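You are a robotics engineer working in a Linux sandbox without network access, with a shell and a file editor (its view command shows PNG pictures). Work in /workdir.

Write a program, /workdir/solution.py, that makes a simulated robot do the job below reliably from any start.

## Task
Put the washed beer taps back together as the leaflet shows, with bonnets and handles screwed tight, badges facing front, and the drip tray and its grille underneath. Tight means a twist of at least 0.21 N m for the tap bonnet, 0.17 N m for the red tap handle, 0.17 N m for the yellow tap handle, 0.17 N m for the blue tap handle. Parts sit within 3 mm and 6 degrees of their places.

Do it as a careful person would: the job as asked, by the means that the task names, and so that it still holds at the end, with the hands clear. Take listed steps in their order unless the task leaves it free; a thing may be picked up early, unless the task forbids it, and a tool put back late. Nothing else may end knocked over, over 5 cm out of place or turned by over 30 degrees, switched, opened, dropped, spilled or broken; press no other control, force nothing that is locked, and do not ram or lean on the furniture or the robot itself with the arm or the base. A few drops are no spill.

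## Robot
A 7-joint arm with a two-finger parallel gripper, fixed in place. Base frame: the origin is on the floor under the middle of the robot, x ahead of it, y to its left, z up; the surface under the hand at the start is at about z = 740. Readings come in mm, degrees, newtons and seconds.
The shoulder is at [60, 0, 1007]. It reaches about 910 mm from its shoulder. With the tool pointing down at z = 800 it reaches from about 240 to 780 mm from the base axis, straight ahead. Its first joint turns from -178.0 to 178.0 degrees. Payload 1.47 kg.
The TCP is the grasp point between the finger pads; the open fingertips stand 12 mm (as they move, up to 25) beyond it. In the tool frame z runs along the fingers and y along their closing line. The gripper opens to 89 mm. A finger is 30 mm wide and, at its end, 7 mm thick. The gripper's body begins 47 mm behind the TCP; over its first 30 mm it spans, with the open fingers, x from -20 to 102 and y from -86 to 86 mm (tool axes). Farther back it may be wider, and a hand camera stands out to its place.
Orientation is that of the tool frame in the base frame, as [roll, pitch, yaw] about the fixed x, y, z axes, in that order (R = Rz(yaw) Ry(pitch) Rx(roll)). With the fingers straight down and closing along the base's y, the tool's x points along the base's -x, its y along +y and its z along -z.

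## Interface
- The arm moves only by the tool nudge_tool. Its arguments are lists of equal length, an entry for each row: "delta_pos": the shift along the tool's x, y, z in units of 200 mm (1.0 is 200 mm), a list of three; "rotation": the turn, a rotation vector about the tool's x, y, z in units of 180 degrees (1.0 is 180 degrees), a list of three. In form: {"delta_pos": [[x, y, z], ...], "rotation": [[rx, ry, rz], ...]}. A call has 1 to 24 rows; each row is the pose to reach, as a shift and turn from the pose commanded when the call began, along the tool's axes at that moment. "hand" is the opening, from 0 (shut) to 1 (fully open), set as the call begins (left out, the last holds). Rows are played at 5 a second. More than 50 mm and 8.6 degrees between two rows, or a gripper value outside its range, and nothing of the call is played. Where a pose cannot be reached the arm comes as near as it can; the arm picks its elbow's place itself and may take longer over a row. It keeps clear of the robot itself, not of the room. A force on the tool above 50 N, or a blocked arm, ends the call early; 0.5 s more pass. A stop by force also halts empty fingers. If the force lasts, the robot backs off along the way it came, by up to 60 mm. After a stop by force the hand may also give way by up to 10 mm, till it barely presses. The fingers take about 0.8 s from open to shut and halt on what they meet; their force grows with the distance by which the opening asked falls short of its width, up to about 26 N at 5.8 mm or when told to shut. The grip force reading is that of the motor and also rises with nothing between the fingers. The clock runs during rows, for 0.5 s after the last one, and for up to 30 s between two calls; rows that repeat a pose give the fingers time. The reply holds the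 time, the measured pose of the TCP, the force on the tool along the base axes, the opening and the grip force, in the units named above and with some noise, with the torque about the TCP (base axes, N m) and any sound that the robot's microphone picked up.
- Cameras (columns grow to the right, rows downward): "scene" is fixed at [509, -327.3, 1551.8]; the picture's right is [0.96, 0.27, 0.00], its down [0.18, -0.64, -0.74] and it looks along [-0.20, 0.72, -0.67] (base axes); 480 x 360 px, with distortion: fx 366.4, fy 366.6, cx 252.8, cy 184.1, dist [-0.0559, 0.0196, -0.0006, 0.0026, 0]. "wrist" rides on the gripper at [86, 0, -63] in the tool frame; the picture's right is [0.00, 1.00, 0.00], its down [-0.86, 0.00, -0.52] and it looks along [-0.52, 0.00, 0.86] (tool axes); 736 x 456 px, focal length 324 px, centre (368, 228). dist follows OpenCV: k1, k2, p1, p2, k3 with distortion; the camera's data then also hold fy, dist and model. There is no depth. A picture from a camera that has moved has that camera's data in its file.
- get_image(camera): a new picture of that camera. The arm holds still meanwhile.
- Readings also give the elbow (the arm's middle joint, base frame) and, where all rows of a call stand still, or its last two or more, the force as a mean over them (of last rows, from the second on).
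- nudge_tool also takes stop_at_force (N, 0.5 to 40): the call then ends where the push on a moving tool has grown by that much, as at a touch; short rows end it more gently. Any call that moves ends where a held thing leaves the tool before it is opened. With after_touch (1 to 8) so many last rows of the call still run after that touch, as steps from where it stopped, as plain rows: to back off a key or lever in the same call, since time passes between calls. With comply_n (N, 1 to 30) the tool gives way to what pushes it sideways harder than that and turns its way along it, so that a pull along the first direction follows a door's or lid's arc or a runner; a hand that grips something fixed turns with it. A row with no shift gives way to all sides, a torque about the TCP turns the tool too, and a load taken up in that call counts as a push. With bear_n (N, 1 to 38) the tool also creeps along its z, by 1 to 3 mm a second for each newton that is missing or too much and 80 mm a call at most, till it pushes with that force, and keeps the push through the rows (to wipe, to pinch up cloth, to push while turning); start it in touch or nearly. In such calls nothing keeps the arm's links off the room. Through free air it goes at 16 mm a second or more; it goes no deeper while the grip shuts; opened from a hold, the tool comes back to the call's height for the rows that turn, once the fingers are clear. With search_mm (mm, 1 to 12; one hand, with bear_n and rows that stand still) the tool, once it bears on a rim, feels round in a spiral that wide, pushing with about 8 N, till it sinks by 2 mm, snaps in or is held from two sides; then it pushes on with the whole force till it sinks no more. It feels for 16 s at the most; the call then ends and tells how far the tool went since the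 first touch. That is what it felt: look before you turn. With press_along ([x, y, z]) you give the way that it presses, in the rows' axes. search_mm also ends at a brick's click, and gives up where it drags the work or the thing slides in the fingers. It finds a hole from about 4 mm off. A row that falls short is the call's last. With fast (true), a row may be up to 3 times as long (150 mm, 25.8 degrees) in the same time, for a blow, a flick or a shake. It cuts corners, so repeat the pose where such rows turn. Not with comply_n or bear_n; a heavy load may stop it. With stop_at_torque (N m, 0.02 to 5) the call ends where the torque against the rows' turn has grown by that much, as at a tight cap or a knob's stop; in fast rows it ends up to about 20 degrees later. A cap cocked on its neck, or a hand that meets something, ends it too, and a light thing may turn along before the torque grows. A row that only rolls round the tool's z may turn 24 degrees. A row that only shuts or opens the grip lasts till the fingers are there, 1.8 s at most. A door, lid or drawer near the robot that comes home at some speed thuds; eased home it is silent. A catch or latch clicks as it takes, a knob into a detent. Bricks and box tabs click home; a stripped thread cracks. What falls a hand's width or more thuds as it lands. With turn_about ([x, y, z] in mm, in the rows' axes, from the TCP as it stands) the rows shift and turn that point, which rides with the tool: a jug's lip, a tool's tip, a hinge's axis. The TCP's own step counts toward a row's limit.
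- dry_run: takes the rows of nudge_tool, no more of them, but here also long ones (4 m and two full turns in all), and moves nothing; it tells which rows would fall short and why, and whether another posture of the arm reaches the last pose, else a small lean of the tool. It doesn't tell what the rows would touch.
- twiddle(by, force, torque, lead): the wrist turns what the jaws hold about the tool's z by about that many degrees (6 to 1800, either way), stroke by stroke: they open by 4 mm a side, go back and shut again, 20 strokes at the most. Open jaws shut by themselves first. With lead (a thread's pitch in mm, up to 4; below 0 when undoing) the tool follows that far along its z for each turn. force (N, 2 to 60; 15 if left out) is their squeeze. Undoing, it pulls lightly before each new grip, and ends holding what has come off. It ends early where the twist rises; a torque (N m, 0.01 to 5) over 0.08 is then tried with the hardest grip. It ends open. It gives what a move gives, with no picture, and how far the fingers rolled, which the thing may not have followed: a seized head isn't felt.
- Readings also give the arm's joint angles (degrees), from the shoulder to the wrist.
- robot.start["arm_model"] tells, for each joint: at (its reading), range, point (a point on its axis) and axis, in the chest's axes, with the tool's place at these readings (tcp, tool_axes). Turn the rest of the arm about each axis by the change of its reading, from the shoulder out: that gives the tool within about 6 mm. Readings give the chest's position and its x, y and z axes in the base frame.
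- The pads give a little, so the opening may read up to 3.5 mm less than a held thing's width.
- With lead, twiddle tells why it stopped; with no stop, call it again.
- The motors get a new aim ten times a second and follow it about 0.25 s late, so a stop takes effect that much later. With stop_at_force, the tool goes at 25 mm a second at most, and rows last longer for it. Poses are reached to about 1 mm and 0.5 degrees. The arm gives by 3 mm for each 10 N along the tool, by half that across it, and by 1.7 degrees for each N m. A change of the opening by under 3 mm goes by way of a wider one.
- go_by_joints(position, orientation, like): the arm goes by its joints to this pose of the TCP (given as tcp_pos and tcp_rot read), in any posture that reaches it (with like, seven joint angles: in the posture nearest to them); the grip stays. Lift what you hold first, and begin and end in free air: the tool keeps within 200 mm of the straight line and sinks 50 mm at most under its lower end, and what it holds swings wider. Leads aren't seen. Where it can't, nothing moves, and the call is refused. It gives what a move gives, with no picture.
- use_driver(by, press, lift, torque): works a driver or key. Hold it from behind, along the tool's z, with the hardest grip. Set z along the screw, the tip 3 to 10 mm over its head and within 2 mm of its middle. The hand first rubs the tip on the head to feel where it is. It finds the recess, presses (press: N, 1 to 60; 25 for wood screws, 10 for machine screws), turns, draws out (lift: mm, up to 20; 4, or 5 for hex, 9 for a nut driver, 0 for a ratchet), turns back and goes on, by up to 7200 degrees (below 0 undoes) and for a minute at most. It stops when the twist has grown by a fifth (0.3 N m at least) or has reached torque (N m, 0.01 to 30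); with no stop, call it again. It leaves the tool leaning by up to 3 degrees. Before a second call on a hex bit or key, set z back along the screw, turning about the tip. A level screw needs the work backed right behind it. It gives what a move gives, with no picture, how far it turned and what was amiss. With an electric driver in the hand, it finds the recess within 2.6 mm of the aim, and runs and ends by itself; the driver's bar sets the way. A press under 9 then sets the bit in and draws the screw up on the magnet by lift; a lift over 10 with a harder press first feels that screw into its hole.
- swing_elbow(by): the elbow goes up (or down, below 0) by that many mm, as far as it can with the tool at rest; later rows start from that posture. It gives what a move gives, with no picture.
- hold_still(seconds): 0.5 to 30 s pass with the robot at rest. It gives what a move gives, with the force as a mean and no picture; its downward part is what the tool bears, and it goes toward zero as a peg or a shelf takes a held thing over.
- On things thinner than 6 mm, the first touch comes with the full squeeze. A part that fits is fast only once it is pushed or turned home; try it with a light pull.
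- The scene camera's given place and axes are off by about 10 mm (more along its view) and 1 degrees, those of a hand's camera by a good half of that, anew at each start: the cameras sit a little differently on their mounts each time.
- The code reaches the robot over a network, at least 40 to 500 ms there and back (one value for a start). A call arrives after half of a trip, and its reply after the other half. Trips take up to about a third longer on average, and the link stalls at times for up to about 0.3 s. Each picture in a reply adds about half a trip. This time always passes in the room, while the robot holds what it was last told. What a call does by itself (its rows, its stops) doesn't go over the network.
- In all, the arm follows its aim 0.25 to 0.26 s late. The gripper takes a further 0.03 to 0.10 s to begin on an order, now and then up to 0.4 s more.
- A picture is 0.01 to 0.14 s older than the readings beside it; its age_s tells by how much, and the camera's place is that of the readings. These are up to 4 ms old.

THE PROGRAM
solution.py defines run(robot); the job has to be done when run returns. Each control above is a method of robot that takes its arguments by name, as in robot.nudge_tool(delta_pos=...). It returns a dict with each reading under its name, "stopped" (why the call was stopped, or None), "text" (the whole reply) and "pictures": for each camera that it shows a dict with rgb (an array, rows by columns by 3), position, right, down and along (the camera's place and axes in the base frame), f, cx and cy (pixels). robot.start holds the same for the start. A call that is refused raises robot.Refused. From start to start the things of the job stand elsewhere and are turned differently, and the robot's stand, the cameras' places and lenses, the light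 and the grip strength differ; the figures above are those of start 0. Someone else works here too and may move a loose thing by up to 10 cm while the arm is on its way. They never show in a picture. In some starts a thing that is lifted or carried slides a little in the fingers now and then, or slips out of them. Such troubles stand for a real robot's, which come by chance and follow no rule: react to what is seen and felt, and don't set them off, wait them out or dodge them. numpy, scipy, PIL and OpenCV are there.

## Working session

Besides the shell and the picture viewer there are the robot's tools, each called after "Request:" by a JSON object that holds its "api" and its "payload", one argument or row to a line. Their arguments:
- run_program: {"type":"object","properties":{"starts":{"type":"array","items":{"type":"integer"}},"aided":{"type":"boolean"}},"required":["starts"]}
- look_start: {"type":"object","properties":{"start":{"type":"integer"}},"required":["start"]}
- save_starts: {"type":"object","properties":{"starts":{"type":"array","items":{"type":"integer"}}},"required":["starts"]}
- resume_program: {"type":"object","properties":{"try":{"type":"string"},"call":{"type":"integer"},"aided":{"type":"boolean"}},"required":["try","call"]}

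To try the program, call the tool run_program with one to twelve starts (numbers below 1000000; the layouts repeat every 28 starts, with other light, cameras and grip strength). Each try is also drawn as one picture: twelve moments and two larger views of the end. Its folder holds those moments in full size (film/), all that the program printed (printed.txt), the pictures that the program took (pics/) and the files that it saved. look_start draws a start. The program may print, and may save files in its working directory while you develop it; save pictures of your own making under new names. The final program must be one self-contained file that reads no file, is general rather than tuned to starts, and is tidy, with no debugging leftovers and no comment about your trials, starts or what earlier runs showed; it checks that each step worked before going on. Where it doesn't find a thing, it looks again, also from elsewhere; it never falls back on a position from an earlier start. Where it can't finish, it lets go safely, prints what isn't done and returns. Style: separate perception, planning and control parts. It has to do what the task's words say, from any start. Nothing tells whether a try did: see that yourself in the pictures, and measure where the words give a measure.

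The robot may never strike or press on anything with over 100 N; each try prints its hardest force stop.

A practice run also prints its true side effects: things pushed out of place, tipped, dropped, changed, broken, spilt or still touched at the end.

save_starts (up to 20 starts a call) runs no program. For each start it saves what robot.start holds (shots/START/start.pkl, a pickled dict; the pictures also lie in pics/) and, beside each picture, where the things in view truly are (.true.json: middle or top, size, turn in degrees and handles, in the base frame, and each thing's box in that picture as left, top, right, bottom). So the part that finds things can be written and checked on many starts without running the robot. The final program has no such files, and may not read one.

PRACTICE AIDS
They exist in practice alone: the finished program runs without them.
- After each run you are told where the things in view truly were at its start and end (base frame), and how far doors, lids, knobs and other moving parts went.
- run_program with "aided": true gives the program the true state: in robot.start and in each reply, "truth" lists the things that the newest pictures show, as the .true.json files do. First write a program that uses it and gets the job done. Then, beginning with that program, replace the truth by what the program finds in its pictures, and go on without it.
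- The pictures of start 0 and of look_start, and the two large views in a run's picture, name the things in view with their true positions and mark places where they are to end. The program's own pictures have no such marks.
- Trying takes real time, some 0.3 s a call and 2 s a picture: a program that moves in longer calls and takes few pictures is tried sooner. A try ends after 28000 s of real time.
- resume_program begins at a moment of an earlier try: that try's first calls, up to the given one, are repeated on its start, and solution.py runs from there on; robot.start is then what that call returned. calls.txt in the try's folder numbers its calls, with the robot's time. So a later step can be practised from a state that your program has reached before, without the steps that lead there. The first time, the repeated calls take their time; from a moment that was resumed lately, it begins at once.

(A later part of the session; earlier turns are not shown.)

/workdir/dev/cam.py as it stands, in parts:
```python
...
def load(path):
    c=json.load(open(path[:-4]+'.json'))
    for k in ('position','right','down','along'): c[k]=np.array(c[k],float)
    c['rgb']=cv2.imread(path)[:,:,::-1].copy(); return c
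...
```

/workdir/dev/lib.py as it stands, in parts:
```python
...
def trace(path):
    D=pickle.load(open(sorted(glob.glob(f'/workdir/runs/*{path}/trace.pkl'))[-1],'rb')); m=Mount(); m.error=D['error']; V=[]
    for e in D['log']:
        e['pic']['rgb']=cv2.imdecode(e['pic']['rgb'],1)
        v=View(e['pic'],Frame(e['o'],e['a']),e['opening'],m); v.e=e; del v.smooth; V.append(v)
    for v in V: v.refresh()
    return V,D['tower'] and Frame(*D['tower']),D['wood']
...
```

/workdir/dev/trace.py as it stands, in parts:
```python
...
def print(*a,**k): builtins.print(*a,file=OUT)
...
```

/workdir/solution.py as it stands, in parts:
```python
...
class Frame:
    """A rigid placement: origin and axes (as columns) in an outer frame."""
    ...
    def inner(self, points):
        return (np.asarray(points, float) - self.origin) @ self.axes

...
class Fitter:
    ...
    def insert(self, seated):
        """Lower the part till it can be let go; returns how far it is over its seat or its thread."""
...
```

Request:
{"api": "run_program", "payload": {
  "starts": [1008,1009,1011,1012,1013,1014,1015,1017,1018,1019,1020,1021]
}}

```text
start 1008: the program ran to its end; ended at 1135 s after 478 calls; force stops 0; side effects: none; picture: runs/035_start1008/film.png
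truly, at the start (base frame, mm): ball washer middle [440.0, 317.0, 745.0], turned 11.0 degrees; seal ring middle [511.0, 457.0, 744.0], turned -159.0 degrees; brass collar middle [361.0, 174.0, 746.0], turned -163.0 degrees; red badge middle [86.0, 649.0, 785.0], turned -46.0 degrees; ball washer middle [478.0, 433.0, 745.0], turned 169.0 degrees; seal ring middle [341.0, 216.0, 744.0], turned -75.0 degrees; brass collar middle [389.0, 72.0, 746.0], turned -39.0 degrees; yellow badge middle [144.0, 704.0, 785.0], turned -46.0 degrees; ball washer middle [280.0, 197.0, 745.0], turned -133.0 degrees; seal ring middle [462.0, 514.0, 744.0], turned -165.0 degrees; brass collar middle [456.0, 266.0, 746.0], turned 18.0 degrees; blue badge middle [29.0, 594.0, 785.0], turned -46.0 degrees; drip tray middle [186.0, 345.0, 752.0], turned -41.0 degrees; drip grille middle [559.0, 308.0, 751.0], turned -41.0 degrees; tap bonnet middle [387.0, 265.0, 755.0], turned 136.0 degrees; red tap handle middle [182.0, 586.0, 796.0], turned -173.0 degrees
truly, at the end (base frame, mm): brass collar middle [364.0, 419.0, 977.0], turned -159.0 degrees; red badge middle [307.0, 577.0, 993.0], turned -45.0 degrees; brass collar middle [310.0, 473.0, 977.0], turned -37.0 degrees; yellow badge middle [361.0, 524.0, 993.0], turned -45.0 degrees; brass collar middle [256.0, 527.0, 977.0], turned 17.0 degrees; blue badge middle [414.0, 470.0, 993.0], turned -45.0 degrees; drip tray middle [286.0, 448.0, 757.0], turned -45.0 degrees; drip grille middle [287.0, 447.0, 770.0], turned -45.0 degrees; tap bonnet middle [363.0, 419.0, 956.0], turned 134.0 degrees; red tap handle middle [256.0, 526.0, 1025.0], turned -173.0 degrees; tap bonnet middle [256.0, 526.0, 956.0], turned 154.0 degrees; yellow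 tap handle middle [310.0, 472.0, 1025.0], turned -110.0 degrees; tap bonnet middle [310.0, 472.0, 956.0], turned -131.0 degrees; blue tap handle middle [363.0, 419.0, 1025.0], turned 122.0 degrees; handle rest middle [182.0, 567.0, 754.0], turned -42.0 degrees; badge rest middle [87.0, 648.0, 750.0], turned 44.0 degrees
All parts are in place, and the bonnets and handles are tight.

start 1009: the program ran to its end; ended at 1122 s after 459 calls; force stops 0; side effects: none; picture: runs/035_start1009/film.png
truly, at the start (base frame, mm): ball washer middle [387.0, 207.0, 745.0], turned 84.0 degrees; seal ring middle [405.0, 263.0, 744.0], turned 82.0 degrees; brass collar middle [580.0, 231.0, 746.0], turned 139.0 degrees; red badge middle [171.0, 641.0, 785.0], turned -45.0 degrees; ball washer middle [563.0, 450.0, 745.0], turned 120.0 degrees; seal ring middle [454.0, 184.0, 744.0], turned -59.0 degrees; brass collar middle [522.0, 518.0, 746.0], turned 24.0 degrees; yellow badge middle [228.0, 698.0, 785.0], turned -45.0 degrees; ball washer middle [445.0, 87.0, 745.0], turned 97.0 degrees; seal ring middle [150.0, 500.0, 744.0], turned 168.0 degrees; brass collar middle [647.0, 249.0, 746.0], turned -130.0 degrees; blue badge middle [115.0, 585.0, 785.0], turned -45.0 degrees; drip tray middle [266.0, 351.0, 752.0], turned -51.0 degrees; drip grille middle [664.0, 332.0, 751.0], turned -45.0 degrees; tap bonnet middle [521.0, 337.0, 755.0], turned 147.0 degrees; red tap handle middle [282.0, 641.0, 796.0], turned 134.0 degrees
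truly, at the end (base frame, mm): brass collar middle [434.0, 419.0, 977.0], turned 137.0 degrees; red badge middle [378.0, 577.0, 993.0], turned -44.0 degrees; brass collar middle [326.0, 526.0, 977.0], turned 15.0 degrees; yellow badge middle [431.0, 524.0, 993.0], turned -45.0 degrees; brass collar middle [380.0, 473.0, 977.0], turned -123.0 degrees; blue badge middle [485.0, 470.0, 993.0], turned -45.0 degrees; drip tray middle [357.0, 448.0, 757.0], turned -45.0 degrees; drip grille middle [356.0, 448.0, 770.0], turned -45.0 degrees; tap bonnet middle [327.0, 526.0, 956.0], turned 175.0 degrees; red tap handle middle [327.0, 526.0, 1025.0], turned 144.0 degrees; tap bonnet middle [380.0, 472.0, 956.0], turned -116.0 degrees; yellow tap handle middle [380.0, 472.0, 1025.0], turned 88.0 degrees; tap bonnet middle [434.0, 419.0, 956.0], turned -160.0 degrees; blue tap handle middle [434.0, 419.0, 1025.0], turned 125.0 degrees; handle rest middle [282.0, 641.0, 754.0], turned -46.0 degrees; badge rest middle [171.0, 641.0, 750.0], turned 45.0 degrees
All parts are in place, and the bonnets and handles are tight.

start 1011: the program ran to its end; ended at 968 s after 437 calls; force stops 0; side effects: none; picture: runs/035_start1011/film.png
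truly, at the start (base frame, mm): ball washer middle [542.0, -84.0, 745.0], turned -173.0 degrees; seal ring middle [474.0, -53.0, 744.0], turned 55.0 degrees; brass collar middle [404.0, -179.0, 746.0], turned -22.0 degrees; red badge middle [556.0, 417.0, 785.0], turned -84.0 degrees; ball washer middle [503.0, -139.0, 745.0], turned 13.0 degrees; seal ring middle [589.0, -307.0, 744.0], turned -68.0 degrees; brass collar middle [511.0, 241.0, 746.0], turned 2.0 degrees; yellow badge middle [636.0, 426.0, 785.0], turned -84.0 degrees; ball washer middle [607.0, -55.0, 745.0], turned -107.0 degrees; seal ring middle [558.0, -233.0, 744.0], turned 132.0 degrees; brass collar middle [425.0, -107.0, 746.0], turned 114.0 degrees; blue badge middle [477.0, 408.0, 785.0], turned -84.0 degrees; drip tray middle [485.0, 98.0, 752.0], turned -103.0 degrees; drip grille middle [752.0, -153.0, 751.0], turned -90.0 degrees; tap bonnet middle [669.0, -30.0, 755.0], turned 92.0 degrees; red tap handle middle [564.0, 319.0, 796.0], turned 92.0 degrees
truly, at the end (base frame, mm): brass collar middle [653.0, 39.0, 977.0], turned -19.0 degrees; red badge middle [725.0, 192.0, 993.0], turned -90.0 degrees; brass collar middle [653.0, 116.0, 977.0], turned 2.0 degrees; yellow badge middle [725.0, 116.0, 993.0], turned -90.0 degrees; brass collar middle [652.0, 191.0, 977.0], turned 111.0 degrees; blue badge middle [725.0, 39.0, 993.0], turned -90.0 degrees; drip tray middle [618.0, 115.0, 757.0], turned -90.0 degrees; drip grille middle [619.0, 117.0, 770.0], turned -90.0 degrees; tap bonnet middle [653.0, 191.0, 956.0], turned 2.0 degrees; red tap handle middle [653.0, 191.0, 1025.0], turned 89.0 degrees; tap bonnet middle [653.0, 115.0, 956.0], turned -139.0 degrees; yellow tap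 handle middle [653.0, 115.0, 1025.0], turned 170.0 degrees; tap bonnet middle [653.0, 39.0, 956.0], turned -37.0 degrees; blue tap handle middle [653.0, 39.0, 1025.0], turned 66.0 degrees; handle rest middle [564.0, 319.0, 754.0], turned -88.0 degrees; badge rest middle [556.0, 417.0, 750.0], turned 6.0 degrees
All parts are in place, and the bonnets and handles are tight.

start 1012: the program ran to its end; ended at 2169 s after 761 calls; force stops 0; side effects: none; picture: runs/035_start1012/film.png
truly, at the start (base frame, mm): ball washer middle [586.0, 26.0, 745.0], turned -134.0 degrees; seal ring middle [483.0, -240.0, 744.0], turned -79.0 degrees; brass collar middle [393.0, -87.0, 746.0], turned -58.0 degrees; red badge middle [484.0, 431.0, 785.0], turned -85.0 degrees; ball washer middle [620.0, -247.0, 745.0], turned 50.0 degrees; seal ring middle [307.0, -71.0, 744.0], turned 168.0 degrees; brass collar middle [466.0, -5.0, 746.0], turned -122.0 degrees; yellow badge middle [564.0, 438.0, 785.0], turned -85.0 degrees; ball washer middle [413.0, -134.0, 745.0], turned 43.0 degrees; seal ring middle [419.0, -20.0, 744.0], turned 40.0 degrees; brass collar middle [435.0, -223.0, 746.0], turned -151.0 degrees; blue badge middle [404.0, 425.0, 785.0], turned -85.0 degrees; drip tray middle [383.0, 160.0, 752.0], turned -88.0 degrees; drip grille middle [652.0, -103.0, 751.0], turned -90.0 degrees; tap bonnet middle [546.0, -23.0, 755.0], turned 56.0 degrees; red tap handle middle [410.0, 344.0, 796.0], turned 147.0 degrees
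truly, at the end (base frame, mm): brass collar middle [553.0, 165.0, 977.0], turned -60.0 degrees; red badge middle [625.0, 242.0, 993.0], turned -90.0 degrees; brass collar middle [553.0, 242.0, 977.0], turned -131.0 degrees; yellow badge middle [625.0, 166.0, 993.0], turned -90.0 degrees; brass collar middle [554.0, 89.0, 977.0], turned -151.0 degrees; blue badge middle [625.0, 89.0, 993.0], turned -91.0 degrees; drip tray middle [519.0, 166.0, 757.0], turned -90.0 degrees; drip grille middle [520.0, 167.0, 770.0], turned -90.0 degrees; tap bonnet middle [553.0, 165.0, 956.0], turned -177.0 degrees; red tap handle middle [553.0, 241.0, 1025.0], turned 147.0 degrees; tap bonnet middle [553.0, 89.0, 956.0], turned 99.0 degrees; yellow tap handle middle [553.0, 165.0, 1025.0], turned 123.0 degrees; tap bonnet middle [553.0, 241.0, 956.0], turned -3.0 degrees; blue tap handle middle [553.0, 89.0, 1025.0], turned 65.0 degrees; handle rest middle [421.0, 326.0, 754.0], turned -88.0 degrees; badge rest middle [484.0, 431.0, 750.0], turned 5.0 degrees
All parts are in place, and the bonnets and handles are tight.

start 1013: the program ran to its end; ended at 1058 s after 445 calls; force stops 0; side effects: none; picture: runs/035_start1013/film.png
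truly, at the start (base frame, mm): ball washer middle [592.0, 205.0, 745.0], turned -140.0 degrees; seal ring middle [368.0, 165.0, 744.0], turned 39.0 degrees; brass collar middle [399.0, 322.0, 746.0], turned 54.0 degrees; red badge middle [130.0, 681.0, 785.0], turned -53.0 degrees; ball washer middle [288.0, 213.0, 745.0], turned -23.0 degrees; seal ring middle [486.0, 213.0, 744.0], turned -165.0 degrees; brass collar middle [430.0, 277.0, 746.0], turned 137.0 degrees; yellow badge middle [193.0, 729.0, 785.0], turned -53.0 degrees; ball washer middle [524.0, 133.0, 745.0], turned -168.0 degrees; seal ring middle [454.0, 77.0, 744.0], turned -7.0 degrees; brass collar middle [396.0, 216.0, 746.0], turned 116.0 degrees; blue badge middle [66.0, 632.0, 785.0], turned -53.0 degrees; drip tray middle [262.0, 353.0, 752.0], turned -43.0 degrees; drip grille middle [609.0, 376.0, 751.0], turned -43.0 degrees; tap bonnet middle [465.0, 386.0, 755.0], turned 144.0 degrees; red tap handle middle [216.0, 608.0, 796.0], turned 140.0 degrees
truly, at the end (base frame, mm): brass collar middle [291.0, 562.0, 977.0], turned 50.0 degrees; red badge middle [342.0, 612.0, 993.0], turned -45.0 degrees; brass collar middle [345.0, 508.0, 977.0], turned 137.0 degrees; yellow badge middle [396.0, 559.0, 993.0], turned -45.0 degrees; brass collar middle [399.0, 453.0, 977.0], turned 119.0 degrees; blue badge middle [450.0, 505.0, 993.0], turned -45.0 degrees; drip tray middle [321.0, 483.0, 757.0], turned -45.0 degrees; drip grille middle [322.0, 481.0, 770.0], turned -45.0 degrees; tap bonnet middle [291.0, 561.0, 956.0], turned 173.0 degrees; red tap handle middle [291.0, 561.0, 1025.0], turned 136.0 degrees; tap bonnet middle [345.0, 508.0, 956.0], turned -101.0 degrees; yellow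 tap handle middle [345.0, 508.0, 1025.0], turned 4.0 degrees; tap bonnet middle [399.0, 454.0, 956.0], turned 127.0 degrees; blue tap handle middle [399.0, 454.0, 1025.0], turned 123.0 degrees; handle rest middle [216.0, 608.0, 754.0], turned -40.0 degrees; badge rest middle [129.0, 680.0, 750.0], turned 38.0 degrees
All parts are in place, and the bonnets and handles are tight.

start 1014: the program ran to its end; ended at 1150 s after 518 calls; force stops 0; side effects: none; picture: runs/035_start1014/film.png
truly, at the start (base frame, mm): ball washer middle [494.0, -290.0, 745.0], turned 172.0 degrees; seal ring middle [423.0, -271.0, 744.0], turned -25.0 degrees; brass collar middle [652.0, -354.0, 746.0], turned 40.0 degrees; red badge middle [615.0, 344.0, 785.0], turned -92.0 degrees; ball washer middle [454.0, -133.0, 745.0], turned 118.0 degrees; seal ring middle [562.0, -196.0, 744.0], turned 41.0 degrees; brass collar middle [516.0, -128.0, 746.0], turned 123.0 degrees; yellow badge middle [695.0, 341.0, 785.0], turned -92.0 degrees; ball washer middle [697.0, -83.0, 745.0], turned 157.0 degrees; seal ring middle [810.0, -28.0, 744.0], turned -107.0 degrees; brass collar middle [477.0, -245.0, 746.0], turned -154.0 degrees; blue badge middle [535.0, 347.0, 785.0], turned -92.0 degrees; drip tray middle [486.0, 33.0, 752.0], turned -89.0 degrees; drip grille middle [753.0, -233.0, 751.0], turned -105.0 degrees; tap bonnet middle [568.0, -82.0, 755.0], turned 58.0 degrees; red tap handle middle [546.0, 230.0, 796.0], turned 87.0 degrees
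truly, at the end (base frame, mm): red badge middle [725.0, 141.0, 993.0], turned -90.0 degrees; yellow badge middle [725.0, 66.0, 993.0], turned -91.0 degrees; blue badge middle [725.0, -11.0, 993.0], turned -90.0 degrees; drip tray middle [619.0, 65.0, 757.0], turned -90.0 degrees; drip grille middle [620.0, 65.0, 770.0], turned -90.0 degrees; tap bonnet middle [653.0, 141.0, 956.0], turned 25.0 degrees; red tap handle middle [653.0, 141.0, 1025.0], turned 77.0 degrees; yellow tap handle middle [653.0, 65.0, 1025.0], turned 84.0 degrees; blue tap handle middle [653.0, -11.0, 1025.0], turned -87.0 degrees; clamp knob middle [590.0, -535.0, 916.0], turned -90.0 degrees; new cartridge middle [500.0, -415.0, 790.0], turned 90.0 degrees; filter housing middle [590.0, -535.0, 837.0], turned 90.0 degrees; beer tap leaflet middle [940.0, -186.0, 873.0], turned -92.0 degrees
All parts are in place, and the bonnets and handles are tight.

start 1015: the program ran to its end; ended at 1407 s after 565 calls; force stops 0; side effects: none; picture: runs/035_start1015/film.png
truly, at the start (base frame, mm): ball washer middle [373.0, -469.0, 745.0], turned 131.0 degrees; seal ring middle [140.0, -474.0, 744.0], turned 34.0 degrees; brass collar middle [238.0, -569.0, 746.0], turned -113.0 degrees; red badge middle [671.0, -102.0, 785.0], turned -137.0 degrees; ball washer middle [334.0, -485.0, 745.0], turned 94.0 degrees; seal ring middle [196.0, -520.0, 744.0], turned -116.0 degrees; brass collar middle [232.0, -426.0, 746.0], turned 124.0 degrees; yellow badge middle [726.0, -160.0, 785.0], turned -137.0 degrees; ball washer middle [371.0, -569.0, 745.0], turned 63.0 degrees; seal ring middle [222.0, -627.0, 744.0], turned -65.0 degrees; brass collar middle [342.0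, -734.0, 746.0], turned -35.0 degrees; blue badge middle [616.0, -43.0, 785.0], turned -137.0 degrees; drip tray middle [374.0, -298.0, 752.0], turned -130.0 degrees; drip grille middle [440.0, -624.0, 751.0], turned -136.0 degrees; tap bonnet middle [411.0, -516.0, 755.0], turned -38.0 degrees; red tap handle middle [632.0, -246.0, 796.0], turned 13.0 degrees
truly, at the end (base frame, mm): brass collar middle [543.0, -381.0, 977.0], turned -117.0 degrees; red badge middle [648.0, -377.0, 993.0], turned -135.0 degrees; brass collar middle [489.0, -435.0, 977.0], turned 129.0 degrees; yellow badge middle [594.0, -431.0, 993.0], turned -135.0 degrees; brass collar middle [596.0, -326.0, 977.0], turned -41.0 degrees; blue badge middle [540.0, -485.0, 993.0], turned -136.0 degrees; drip tray middle [519.0, -356.0, 757.0], turned -135.0 degrees; drip grille middle [520.0, -356.0, 770.0], turned -135.0 degrees; tap bonnet middle [597.0, -327.0, 956.0], turned -16.0 degrees; red tap handle middle [597.0, -327.0, 1025.0], turned 12.0 degrees; tap bonnet middle [543.0, -381.0, 956.0], turned 156.0 degrees; yellow tap handle middle [543.0, -381.0, 1025.0], turned 49.0 degrees; tap bonnet middle [489.0, -434.0, 956.0], turned 54.0 degrees; blue tap handle middle [489.0, -434.0, 1025.0], turned 41.0 degrees; handle rest middle [633.0, -229.0, 754.0], turned -124.0 degrees; badge rest middle [671.0, -101.0, 750.0], turned -47.0 degrees
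All parts are in place, and the bonnets and handles are tight.

start 1017: the program ran to its end; ended at 1151 s after 428 calls; force stops 0; side effects: none; picture: runs/035_start1017/film.png
truly, at the start (base frame, mm): ball washer middle [603.0, -153.0, 745.0], turned 63.0 degrees; seal ring middle [473.0, -233.0, 744.0], turned 18.0 degrees; brass collar middle [544.0, -201.0, 746.0], turned 69.0 degrees; red badge middle [575.0, 326.0, 785.0], turned -88.0 degrees; ball washer middle [700.0, -400.0, 745.0], turned 71.0 degrees; seal ring middle [509.0, -281.0, 744.0], turned 148.0 degrees; brass collar middle [479.0, -358.0, 746.0], turned 40.0 degrees; yellow badge middle [655.0, 329.0, 785.0], turned -88.0 degrees; ball washer middle [478.0, -173.0, 745.0], turned -135.0 degrees; seal ring middle [560.0, -150.0, 744.0], turned -78.0 degrees; brass collar middle [545.0, -367.0, 746.0], turned 95.0 degrees; blue badge middle [495.0, 323.0, 785.0], turned -88.0 degrees; drip tray middle [459.0, -28.0, 752.0], turned -92.0 degrees; drip grille middle [786.0, -231.0, 751.0], turned -94.0 degrees; tap bonnet middle [666.0, -165.0, 755.0], turned 67.0 degrees; red tap handle middle [527.0, 192.0, 796.0], turned 129.0 degrees
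truly, at the end (base frame, mm): brass collar middle [654.0, 15.0, 977.0], turned 71.0 degrees; red badge middle [725.0, 91.0, 993.0], turned -90.0 degrees; brass collar middle [654.0, -61.0, 977.0], turned 44.0 degrees; yellow badge middle [725.0, 16.0, 993.0], turned -90.0 degrees; brass collar middle [653.0, 91.0, 977.0], turned 89.0 degrees; blue badge middle [725.0, -61.0, 993.0], turned -90.0 degrees; drip tray middle [619.0, 15.0, 757.0], turned -90.0 degrees; drip grille middle [619.0, 16.0, 770.0], turned -90.0 degrees; tap bonnet middle [653.0, 91.0, 956.0], turned 89.0 degrees; red tap handle middle [653.0, 91.0, 1025.0], turned 128.0 degrees; tap bonnet middle [653.0, -61.0, 956.0], turned 91.0 degrees; yellow tap handle middle [653.0, 15.0, 1025.0], turned 97.0 degrees; tap bonnet middle [653.0, 15.0, 956.0], turned 97.0 degrees; blue tap handle middle [653.0, -61.0, 1025.0], turned 89.0 degrees; handle rest middle [538.0, 181.0, 754.0], turned -75.0 degrees; badge rest middle [575.0, 325.0, 750.0], turned 2.0 degrees
All parts are in place, and the bonnets and handles are tight.

start 1018: the program ran to its end; ended at 980 s after 433 calls; force stops 0; side effects: none; picture: runs/035_start1018/film.png
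truly, at the start (base frame, mm): ball washer middle [336.0, 178.0, 745.0], turned -16.0 degrees; seal ring middle [422.0, 118.0, 744.0], turned 65.0 degrees; brass collar middle [252.0, 235.0, 746.0], turned 5.0 degrees; red badge middle [118.0, 681.0, 785.0], turned -44.0 degrees; ball washer middle [373.0, 92.0, 745.0], turned 90.0 degrees; seal ring middle [518.0, 115.0, 744.0], turned 177.0 degrees; brass collar middle [487.0, 72.0, 746.0], turned -22.0 degrees; yellow badge middle [173.0, 738.0, 785.0], turned -44.0 degrees; ball washer middle [525.0, 202.0, 745.0], turned -146.0 degrees; seal ring middle [59.0, 367.0, 744.0], turned 165.0 degrees; brass collar middle [399.0, 252.0, 746.0], turned -41.0 degrees; blue badge middle [62.0, 623.0, 785.0], turned -44.0 degrees; drip tray middle [179.0, 374.0, 752.0], turned -45.0 degrees; drip grille middle [587.0, 314.0, 751.0], turned -54.0 degrees; tap bonnet middle [419.0, 314.0, 755.0], turned -98.0 degrees; red tap handle middle [96.0, 513.0, 796.0], turned 130.0 degrees
truly, at the end (base frame, mm): brass collar middle [363.0, 418.0, 977.0], turned 8.0 degrees; red badge middle [307.0, 577.0, 993.0], turned -45.0 degrees; brass collar middle [256.0, 525.0, 977.0], turned -8.0 degrees; yellow badge middle [361.0, 524.0, 993.0], turned -45.0 degrees; brass collar middle [309.0, 473.0, 977.0], turned -41.0 degrees; blue badge middle [414.0, 470.0, 993.0], turned -44.0 degrees; drip tray middle [285.0, 449.0, 757.0], turned -45.0 degrees; drip grille middle [284.0, 449.0, 770.0], turned -45.0 degrees; tap bonnet middle [256.0, 526.0, 956.0], turned -22.0 degrees; red tap handle middle [256.0, 526.0, 1025.0], turned 123.0 degrees; tap bonnet middle [310.0, 472.0, 956.0], turned -119.0 degrees; yellow tap handle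 middle [310.0, 472.0, 1025.0], turned -48.0 degrees; tap bonnet middle [363.0, 419.0, 956.0], turned 137.0 degrees; blue tap handle middle [363.0, 419.0, 1025.0], turned 107.0 degrees; handle rest middle [96.0, 513.0, 754.0], turned -50.0 degrees; badge rest middle [117.0, 681.0, 750.0], turned 46.0 degrees
All parts are in place, and the bonnets and handles are tight.

start 1019: the program ran to its end; ended at 1302 s after 532 calls; force stops 0; side effects: none; picture: runs/035_start1019/film.png
truly, at the start (base frame, mm): ball washer middle [257.0, -571.0, 745.0], turned 89.0 degrees; seal ring middle [266.0, -345.0, 744.0], turned 176.0 degrees; brass collar middle [401.0, -479.0, 746.0], turned -67.0 degrees; red badge middle [703.0, -113.0, 785.0], turned -135.0 degrees; ball washer middle [356.0, -486.0, 745.0], turned 139.0 degrees; seal ring middle [144.0, -527.0, 744.0], turned 111.0 degrees; brass collar middle [163.0, -444.0, 746.0], turned -32.0 degrees; yellow badge middle [760.0, -169.0, 785.0], turned -135.0 degrees; ball washer middle [285.0, -497.0, 745.0], turned -91.0 degrees; seal ring middle [266.0, -423.0, 744.0], turned -46.0 degrees; brass collar middle [174.0, -577.0, 746.0], turned -38.0 degrees; blue badge middle [646.0, -56.0, 785.0], turned -135.0 degrees; drip tray middle [411.0, -281.0, 752.0], turned -122.0 degrees; drip grille middle [451.0, -633.0, 751.0], turned -132.0 degrees; tap bonnet middle [435.0, -519.0, 755.0], turned 57.0 degrees; red tap handle middle [605.0, -219.0, 796.0], turned 158.0 degrees
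truly, at the end (base frame, mm): brass collar middle [596.0, -326.0, 977.0], turned -69.0 degrees; red badge middle [648.0, -377.0, 993.0], turned -135.0 degrees; brass collar middle [542.0, -381.0, 977.0], turned -22.0 degrees; yellow badge middle [594.0, -431.0, 993.0], turned -135.0 degrees; blue badge middle [540.0, -485.0, 993.0], turned -134.0 degrees; drip tray middle [518.0, -357.0, 757.0], turned -135.0 degrees; drip grille middle [520.0, -357.0, 770.0], turned -135.0 degrees; tap bonnet middle [597.0, -327.0, 956.0], turned 92.0 degrees; red tap handle middle [597.0, -327.0, 1025.0], turned 149.0 degrees; tap bonnet middle [489.0, -434.0, 956.0], turned 45.0 degrees; yellow tap handle middle [543.0, -381.0, 1025.0], turned 25.0 degrees; tap bonnet middle [543.0, -381.0, 956.0], turned 161.0 degrees; handle rest middle [612.0, -193.0, 754.0], turned -149.0 degrees; badge rest middle [702.0, -112.0, 750.0], turned -44.0 degrees
All parts are in place, and the bonnets and handles are tight.

start 1020: the program ran to its end; ended at 1325 s after 475 calls; force stops 0; side effects: none; picture: runs/035_start1020/film.png
truly, at the start (base frame, mm): ball washer middle [364.0, 304.0, 745.0], turned 135.0 degrees; seal ring middle [551.0, 110.0, 744.0], turned 7.0 degrees; brass collar middle [434.0, 182.0, 746.0], turned -141.0 degrees; red badge middle [78.0, 639.0, 785.0], turned -35.0 degrees; ball washer middle [123.0, 303.0, 745.0], turned 137.0 degrees; brass collar middle [317.0, 232.0, 746.0], turned -176.0 degrees; yellow badge middle [123.0, 705.0, 785.0], turned -35.0 degrees; ball washer middle [513.0, 183.0, 745.0], turned 29.0 degrees; seal ring middle [567.0, 175.0, 744.0], turned -5.0 degrees; brass collar middle [358.0, 135.0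, 746.0], turned -23.0 degrees; blue badge middle [32.0, 574.0, 785.0], turned -35.0 degrees; drip tray middle [208.0, 354.0, 752.0], turned -54.0 degrees; drip grille middle [607.0, 346.0, 751.0], turned -61.0 degrees; tap bonnet middle [411.0, 347.0, 755.0], turned 130.0 degrees; red tap handle middle [145.0, 554.0, 796.0], turned 147.0 degrees; tap bonnet middle [403.0, 249.0, 755.0], turned 150.0 degrees
truly, at the end (base frame, mm): brass collar middle [256.0, 527.0, 977.0], turned -142.0 degrees; red badge middle [307.0, 577.0, 993.0], turned -46.0 degrees; brass collar middle [364.0, 418.0, 977.0], turned -173.0 degrees; yellow badge middle [361.0, 524.0, 993.0], turned -45.0 degrees; brass collar middle [310.0, 472.0, 977.0], turned -23.0 degrees; blue badge middle [415.0, 469.0, 993.0], turned -45.0 degrees; drip tray middle [284.0, 449.0, 757.0], turned -45.0 degrees; drip grille middle [284.0, 448.0, 770.0], turned -45.0 degrees; tap bonnet middle [256.0, 526.0, 956.0], turned -113.0 degrees; red tap handle middle [256.0, 526.0, 1025.0], turned 148.0 degrees; tap bonnet middle [363.0, 419.0, 956.0], turned 158.0 degrees; yellow tap handle middle [310.0, 472.0, 1025.0], turned 140.0 degrees; tap bonnet middle [310.0, 472.0, 956.0], turned -125.0 degrees; blue tap handle middle [363.0, 419.0, 1025.0], turned 132.0 degrees; handle rest middle [145.0, 554.0, 754.0], turned -33.0 degrees; badge rest middle [78.0, 638.0, 750.0], turned 55.0 degrees
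All parts are in place, and the bonnets and handles are tight.

start 1021: the program ran to its end; ended at 1051 s after 443 calls; force stops 0; side effects: none; picture: runs/035_start1021/film.png
truly, at the start (base frame, mm): ball washer middle [430.0, -127.0, 745.0], turned -95.0 degrees; seal ring middle [477.0, -25.0, 744.0], turned 111.0 degrees; brass collar middle [381.0, -192.0, 746.0], turned 45.0 degrees; red badge middle [557.0, 400.0, 785.0], turned -90.0 degrees; ball washer middle [427.0, -185.0, 745.0], turned -163.0 degrees; seal ring middle [383.0, -263.0, 744.0], turned -22.0 degrees; brass collar middle [503.0, 239.0, 746.0], turned -7.0 degrees; yellow badge middle [637.0, 401.0, 785.0], turned -90.0 degrees; ball washer middle [586.0, -184.0, 745.0], turned 103.0 degrees; seal ring middle [612.0, -45.0, 744.0], turned -28.0 degrees; brass collar middle [498.0, -227.0, 746.0], turned -172.0 degrees; blue badge middle [477.0, 400.0, 785.0], turned -90.0 degrees; drip tray middle [419.0, 125.0, 752.0], turned -97.0 degrees; drip grille middle [687.0, -141.0, 751.0], turned -89.0 degrees; tap bonnet middle [522.0, -93.0, 755.0], turned 81.0 degrees; red tap handle middle [456.0, 320.0, 796.0], turned 177.0 degrees
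truly, at the end (base frame, mm): brass collar middle [603.0, 39.0, 977.0], turned 48.0 degrees; red badge middle [675.0, 191.0, 993.0], turned -89.0 degrees; brass collar middle [604.0, 191.0, 977.0], turned -8.0 degrees; yellow badge middle [675.0, 116.0, 993.0], turned -90.0 degrees; brass collar middle [603.0, 116.0, 977.0], turned -171.0 degrees; blue badge middle [675.0, 40.0, 993.0], turned -90.0 degrees; drip tray middle [569.0, 115.0, 757.0], turned -90.0 degrees; drip grille middle [569.0, 114.0, 770.0], turned -90.0 degrees; tap bonnet middle [603.0, 39.0, 956.0], turned 92.0 degrees; red tap handle middle [603.0, 191.0, 1025.0], turned 169.0 degrees; tap bonnet middle [603.0, 115.0, 956.0], turned -103.0 degrees; yellow tap handle middle [603.0, 115.0, 1025.0], turned 82.0 degrees; tap bonnet middle [603.0, 191.0, 956.0], turned -2.0 degrees; blue tap handle middle [603.0, 39.0, 1025.0], turned 64.0 degrees; handle rest middle [470.0, 310.0, 754.0], turned -93.0 degrees; badge rest middle [557.0, 401.0, 750.0], turned 0.0 degrees
All parts are in place, and the bonnets and handles are tight.
```

```bash
cd /workdir; cp solution.py dev/fallback_035.py; ls runs/035_start1019 runs/035_start1019/film; ls runs/035_start1019/pics | tail -3; cat > dev/p56.py <<'E'
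import sys,glob,pickle
sys.path.insert(0,'dev')
from lib import *
for f in sorted(glob.glob('runs/03[34]_start*/trace.pkl')):
    D=pickle.load(open(f,'rb')); T=Frame(*D['tower'])
    log=D['log']; g=[e for e in log if e['tag'].startswith('grille')]
    if not g: continue
    C=[c for c in D['calls'] if c[1]>g[-1]['t']]
    # first force stop after the last look with the load
    st=next((c for c in C if c[7] and 'force' in c[7]),None)
    tr=[t for t in g[-1]['truth'] if t['name']=='drip tray'][0]
    bd=[t['centre'] for t in g[-1]['truth'] if 'badge' in t['name']]
    if st is None: continue
    tcp=T.inner(st[5]); want=T.inner(st[3])
    print(f[5:17],'tray',T.inner(tr['centre'])[:2]-(-106.5,0),'badges',T.inner(np.mean(bd,0))[:2],'tcp y',round(tcp[1]-np.sign(tcp[1])*88.5,2),'want',round(want[1]-np.sign(want[1])*88.5,2),'side',np.sign(tcp[1]), 'T',T.origin[:2],round(T.yaw,1))
E
python3 dev/p56.py
```

```text
runs/035_start1019:
calls.txt
film
film.png
pics
printed.txt
solution.py

runs/035_start1019/film:
00_0s.png
01_40s.png
02_92s.png
03_138s.png
04_203s.png
05_275s.png
06_417s.png
07_522s.png
08_727s.png
09_1004s.png
10_1117s.png
11_1302s.png
561_wrist.png
567_wrist.json
567_wrist.png
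033_start142 tray [-0.09  0.44] badges [-0.05  0.39] tcp y 0.13 want 0.43 side 1.0 T [431.65 523.1 ] 45.0
033_start143 tray [ 0.63 -0.14] badges [0.13 0.51] tcp y 0.86 want 0.62 side 1.0 T [724.87 115.16] 0.0
033_start145 tray [ 0.21 -1.07] badges [-0.46  0.12] tcp y 0.01 want 0.0 side 1.0 T [396.41 558.9 ] 45.0
033_start146 tray [ 0.48 -1.24] badges [-0.02  0.32] tcp y 0.18 want -0.16 side 1.0 T [725.02  65.34] 0.1
033_start147 tray [ 0.47 -1.28] badges [ 0.27 -0.12] tcp y -0.24 want 0.0 side -1.0 T [ 593.89 -431.05] -45.0
033_start148 tray [-0.18 -0.71] badges [0.09 0.05] tcp y 0.86 want 0.27 side 1.0 T [466.97 558.9 ] 45.0
033_start150 tray [0.42 0.82] badges [-0.02  0.33] tcp y 1.49 want 0.54 side 1.0 T [360.57 523.45] 45.0
033_start151 tray [ 0.25 -0.76] badges [-0.18  0.08] tcp y 0.22 want -0.12 side 1.0 T [ 593.74 -431.52] -44.9
033_start153 tray [-27.64  -0.21] badges [-0.14  0.26] tcp y 0.22 want -0.0 side -1.0 T [675.14 115.41] 0.1
033_start154 tray [-26.51  -0.09] badges [-0.01  0.22] tcp y 0.41 want 0.0 side -1.0 T [675.01  65.11] 0.0
034_start155 tray [1.03 1.05] badges [0.13 0.11] tcp y -0.39 want 0.05 side -1.0 T [431.32 593.83] 45.0
034_start156 tray [ 0.82 -0.08] badges [-0.09 -0.09] tcp y -0.04 want 0.02 side -1.0 T [360.66 593.79] 45.0
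034_start157 tray [ 0.43 -0.73] badges [-0.24 -0.06] tcp y 0.09 want 0.0 side 1.0 T [360.46 594.54] 45.0
034_start158 tray [0.67 0.57] badges [0.17 0.18] tcp y 0.88 want 1.21 side 1.0 T [674.83  65.48] 0.0
034_start159 tray [0.66 0.97] badges [0.22 0.49] tcp y -0.76 want -0.59 side -1.0 T [360.52 523.16] 45.0
034_start160 tray [ 0.33 -0.81] badges [ 0.13 -0.16] tcp y -0.91 want -0.35 side 1.0 T [537.46 558.69] 45.0
034_start162 tray [0.86 0.29] badges [0.36 0.58] tcp y -2.81 want -1.14 side -1.0 T [674.64 114.75] 0.0
034_start164 tray [1.07 0.  ] badges [0.64 0.03] tcp y 1.31 want 1.29 side -1.0 T [324.57 558.53] 45.0
034_start165 tray [ 0.54 -1.12] badges [0.1  0.24] tcp y 0.13 want 0.11 side -1.0 T [396.1  558.76] 45.0
034_start167 tray [0.37 0.21] badges [ 0.18 -0.12] tcp y -0.03 want 0.02 side 1.0 T [ 593.96 -290.12] -44.9
034_start170 tray [0.33 0.85] badges [-0.1  0.4] tcp y 1.09 want 0.46 side 1.0 T [431.69 523.45] 45.0
034_start176 tray [0.66 0.88] badges [0.93 0.18] tcp y 0.69 want 0.65 side 1.0 T [466.47 558.21] 45.0
```

View /workdir/runs/035_start1019/film.png

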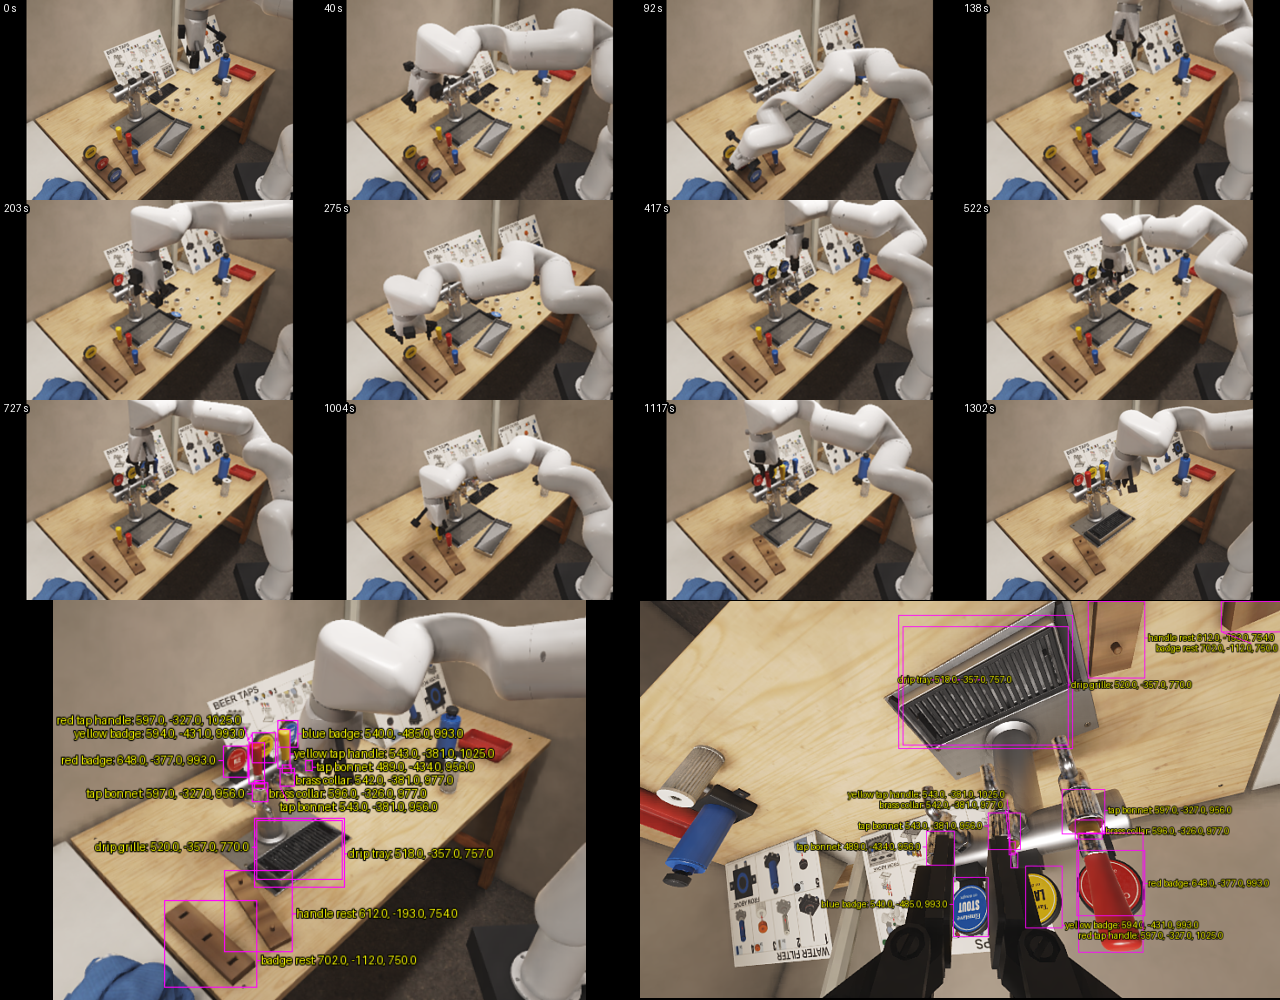

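```bash
cd /workdir; ls start0 start0/pics shots/0/pics; python3 -c "
import json
d=json.load(open('shots/0/pics/000_scene.true.json')); print(d.keys()); print([ (k,v) for k,v in d.items() if k!='things']); print(d['things'][12:14])"; cat > dev/ends.py <<'E'
import re,sys,numpy as np
# paste-free check: reads the tool output saved in a file
E
cat runs/035_start1019/calls.txt | tail -5; cat runs/035_start1019/printed.txt | head -30
```

```text
shots/0/pics:
000_scene.json
000_scene.png
000_scene.true.json
000_wrist.json
000_wrist.png
000_wrist.true.json

start0:
pics

start0/pics:
000_scene.json
000_scene.png
000_wrist.json
000_wrist.png
dict_keys(['time_s', 'things'])
[('time_s', 0.0)]
[{'name': 'drip tray', 'centre': [186.0, 345.0, 752.0], 'size': [216.0, 90.0, 24.0], 'yaw': -41.0, 'tilt': 0, 'foot_top_z': [740.0, 764.0], 'box': [187, 193, 249, 254]}, {'name': 'drip grille', 'centre': [559.0, 308.0, 751.0], 'size': [207.0, 81.0, 22.0], 'yaw': -41.0, 'tilt': 0, 'foot_top_z': [740.0, 762.0], 'box': [307, 229, 384, 297]}]
528 1287.9 s nudge_tool
529 1292.0 s nudge_tool
530 1295.0 s go_by_joints
531 1300.6 s nudge_tool
532 1302.3 s nudge_tool
All parts are in place, and the bonnets and handles are tight.
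```

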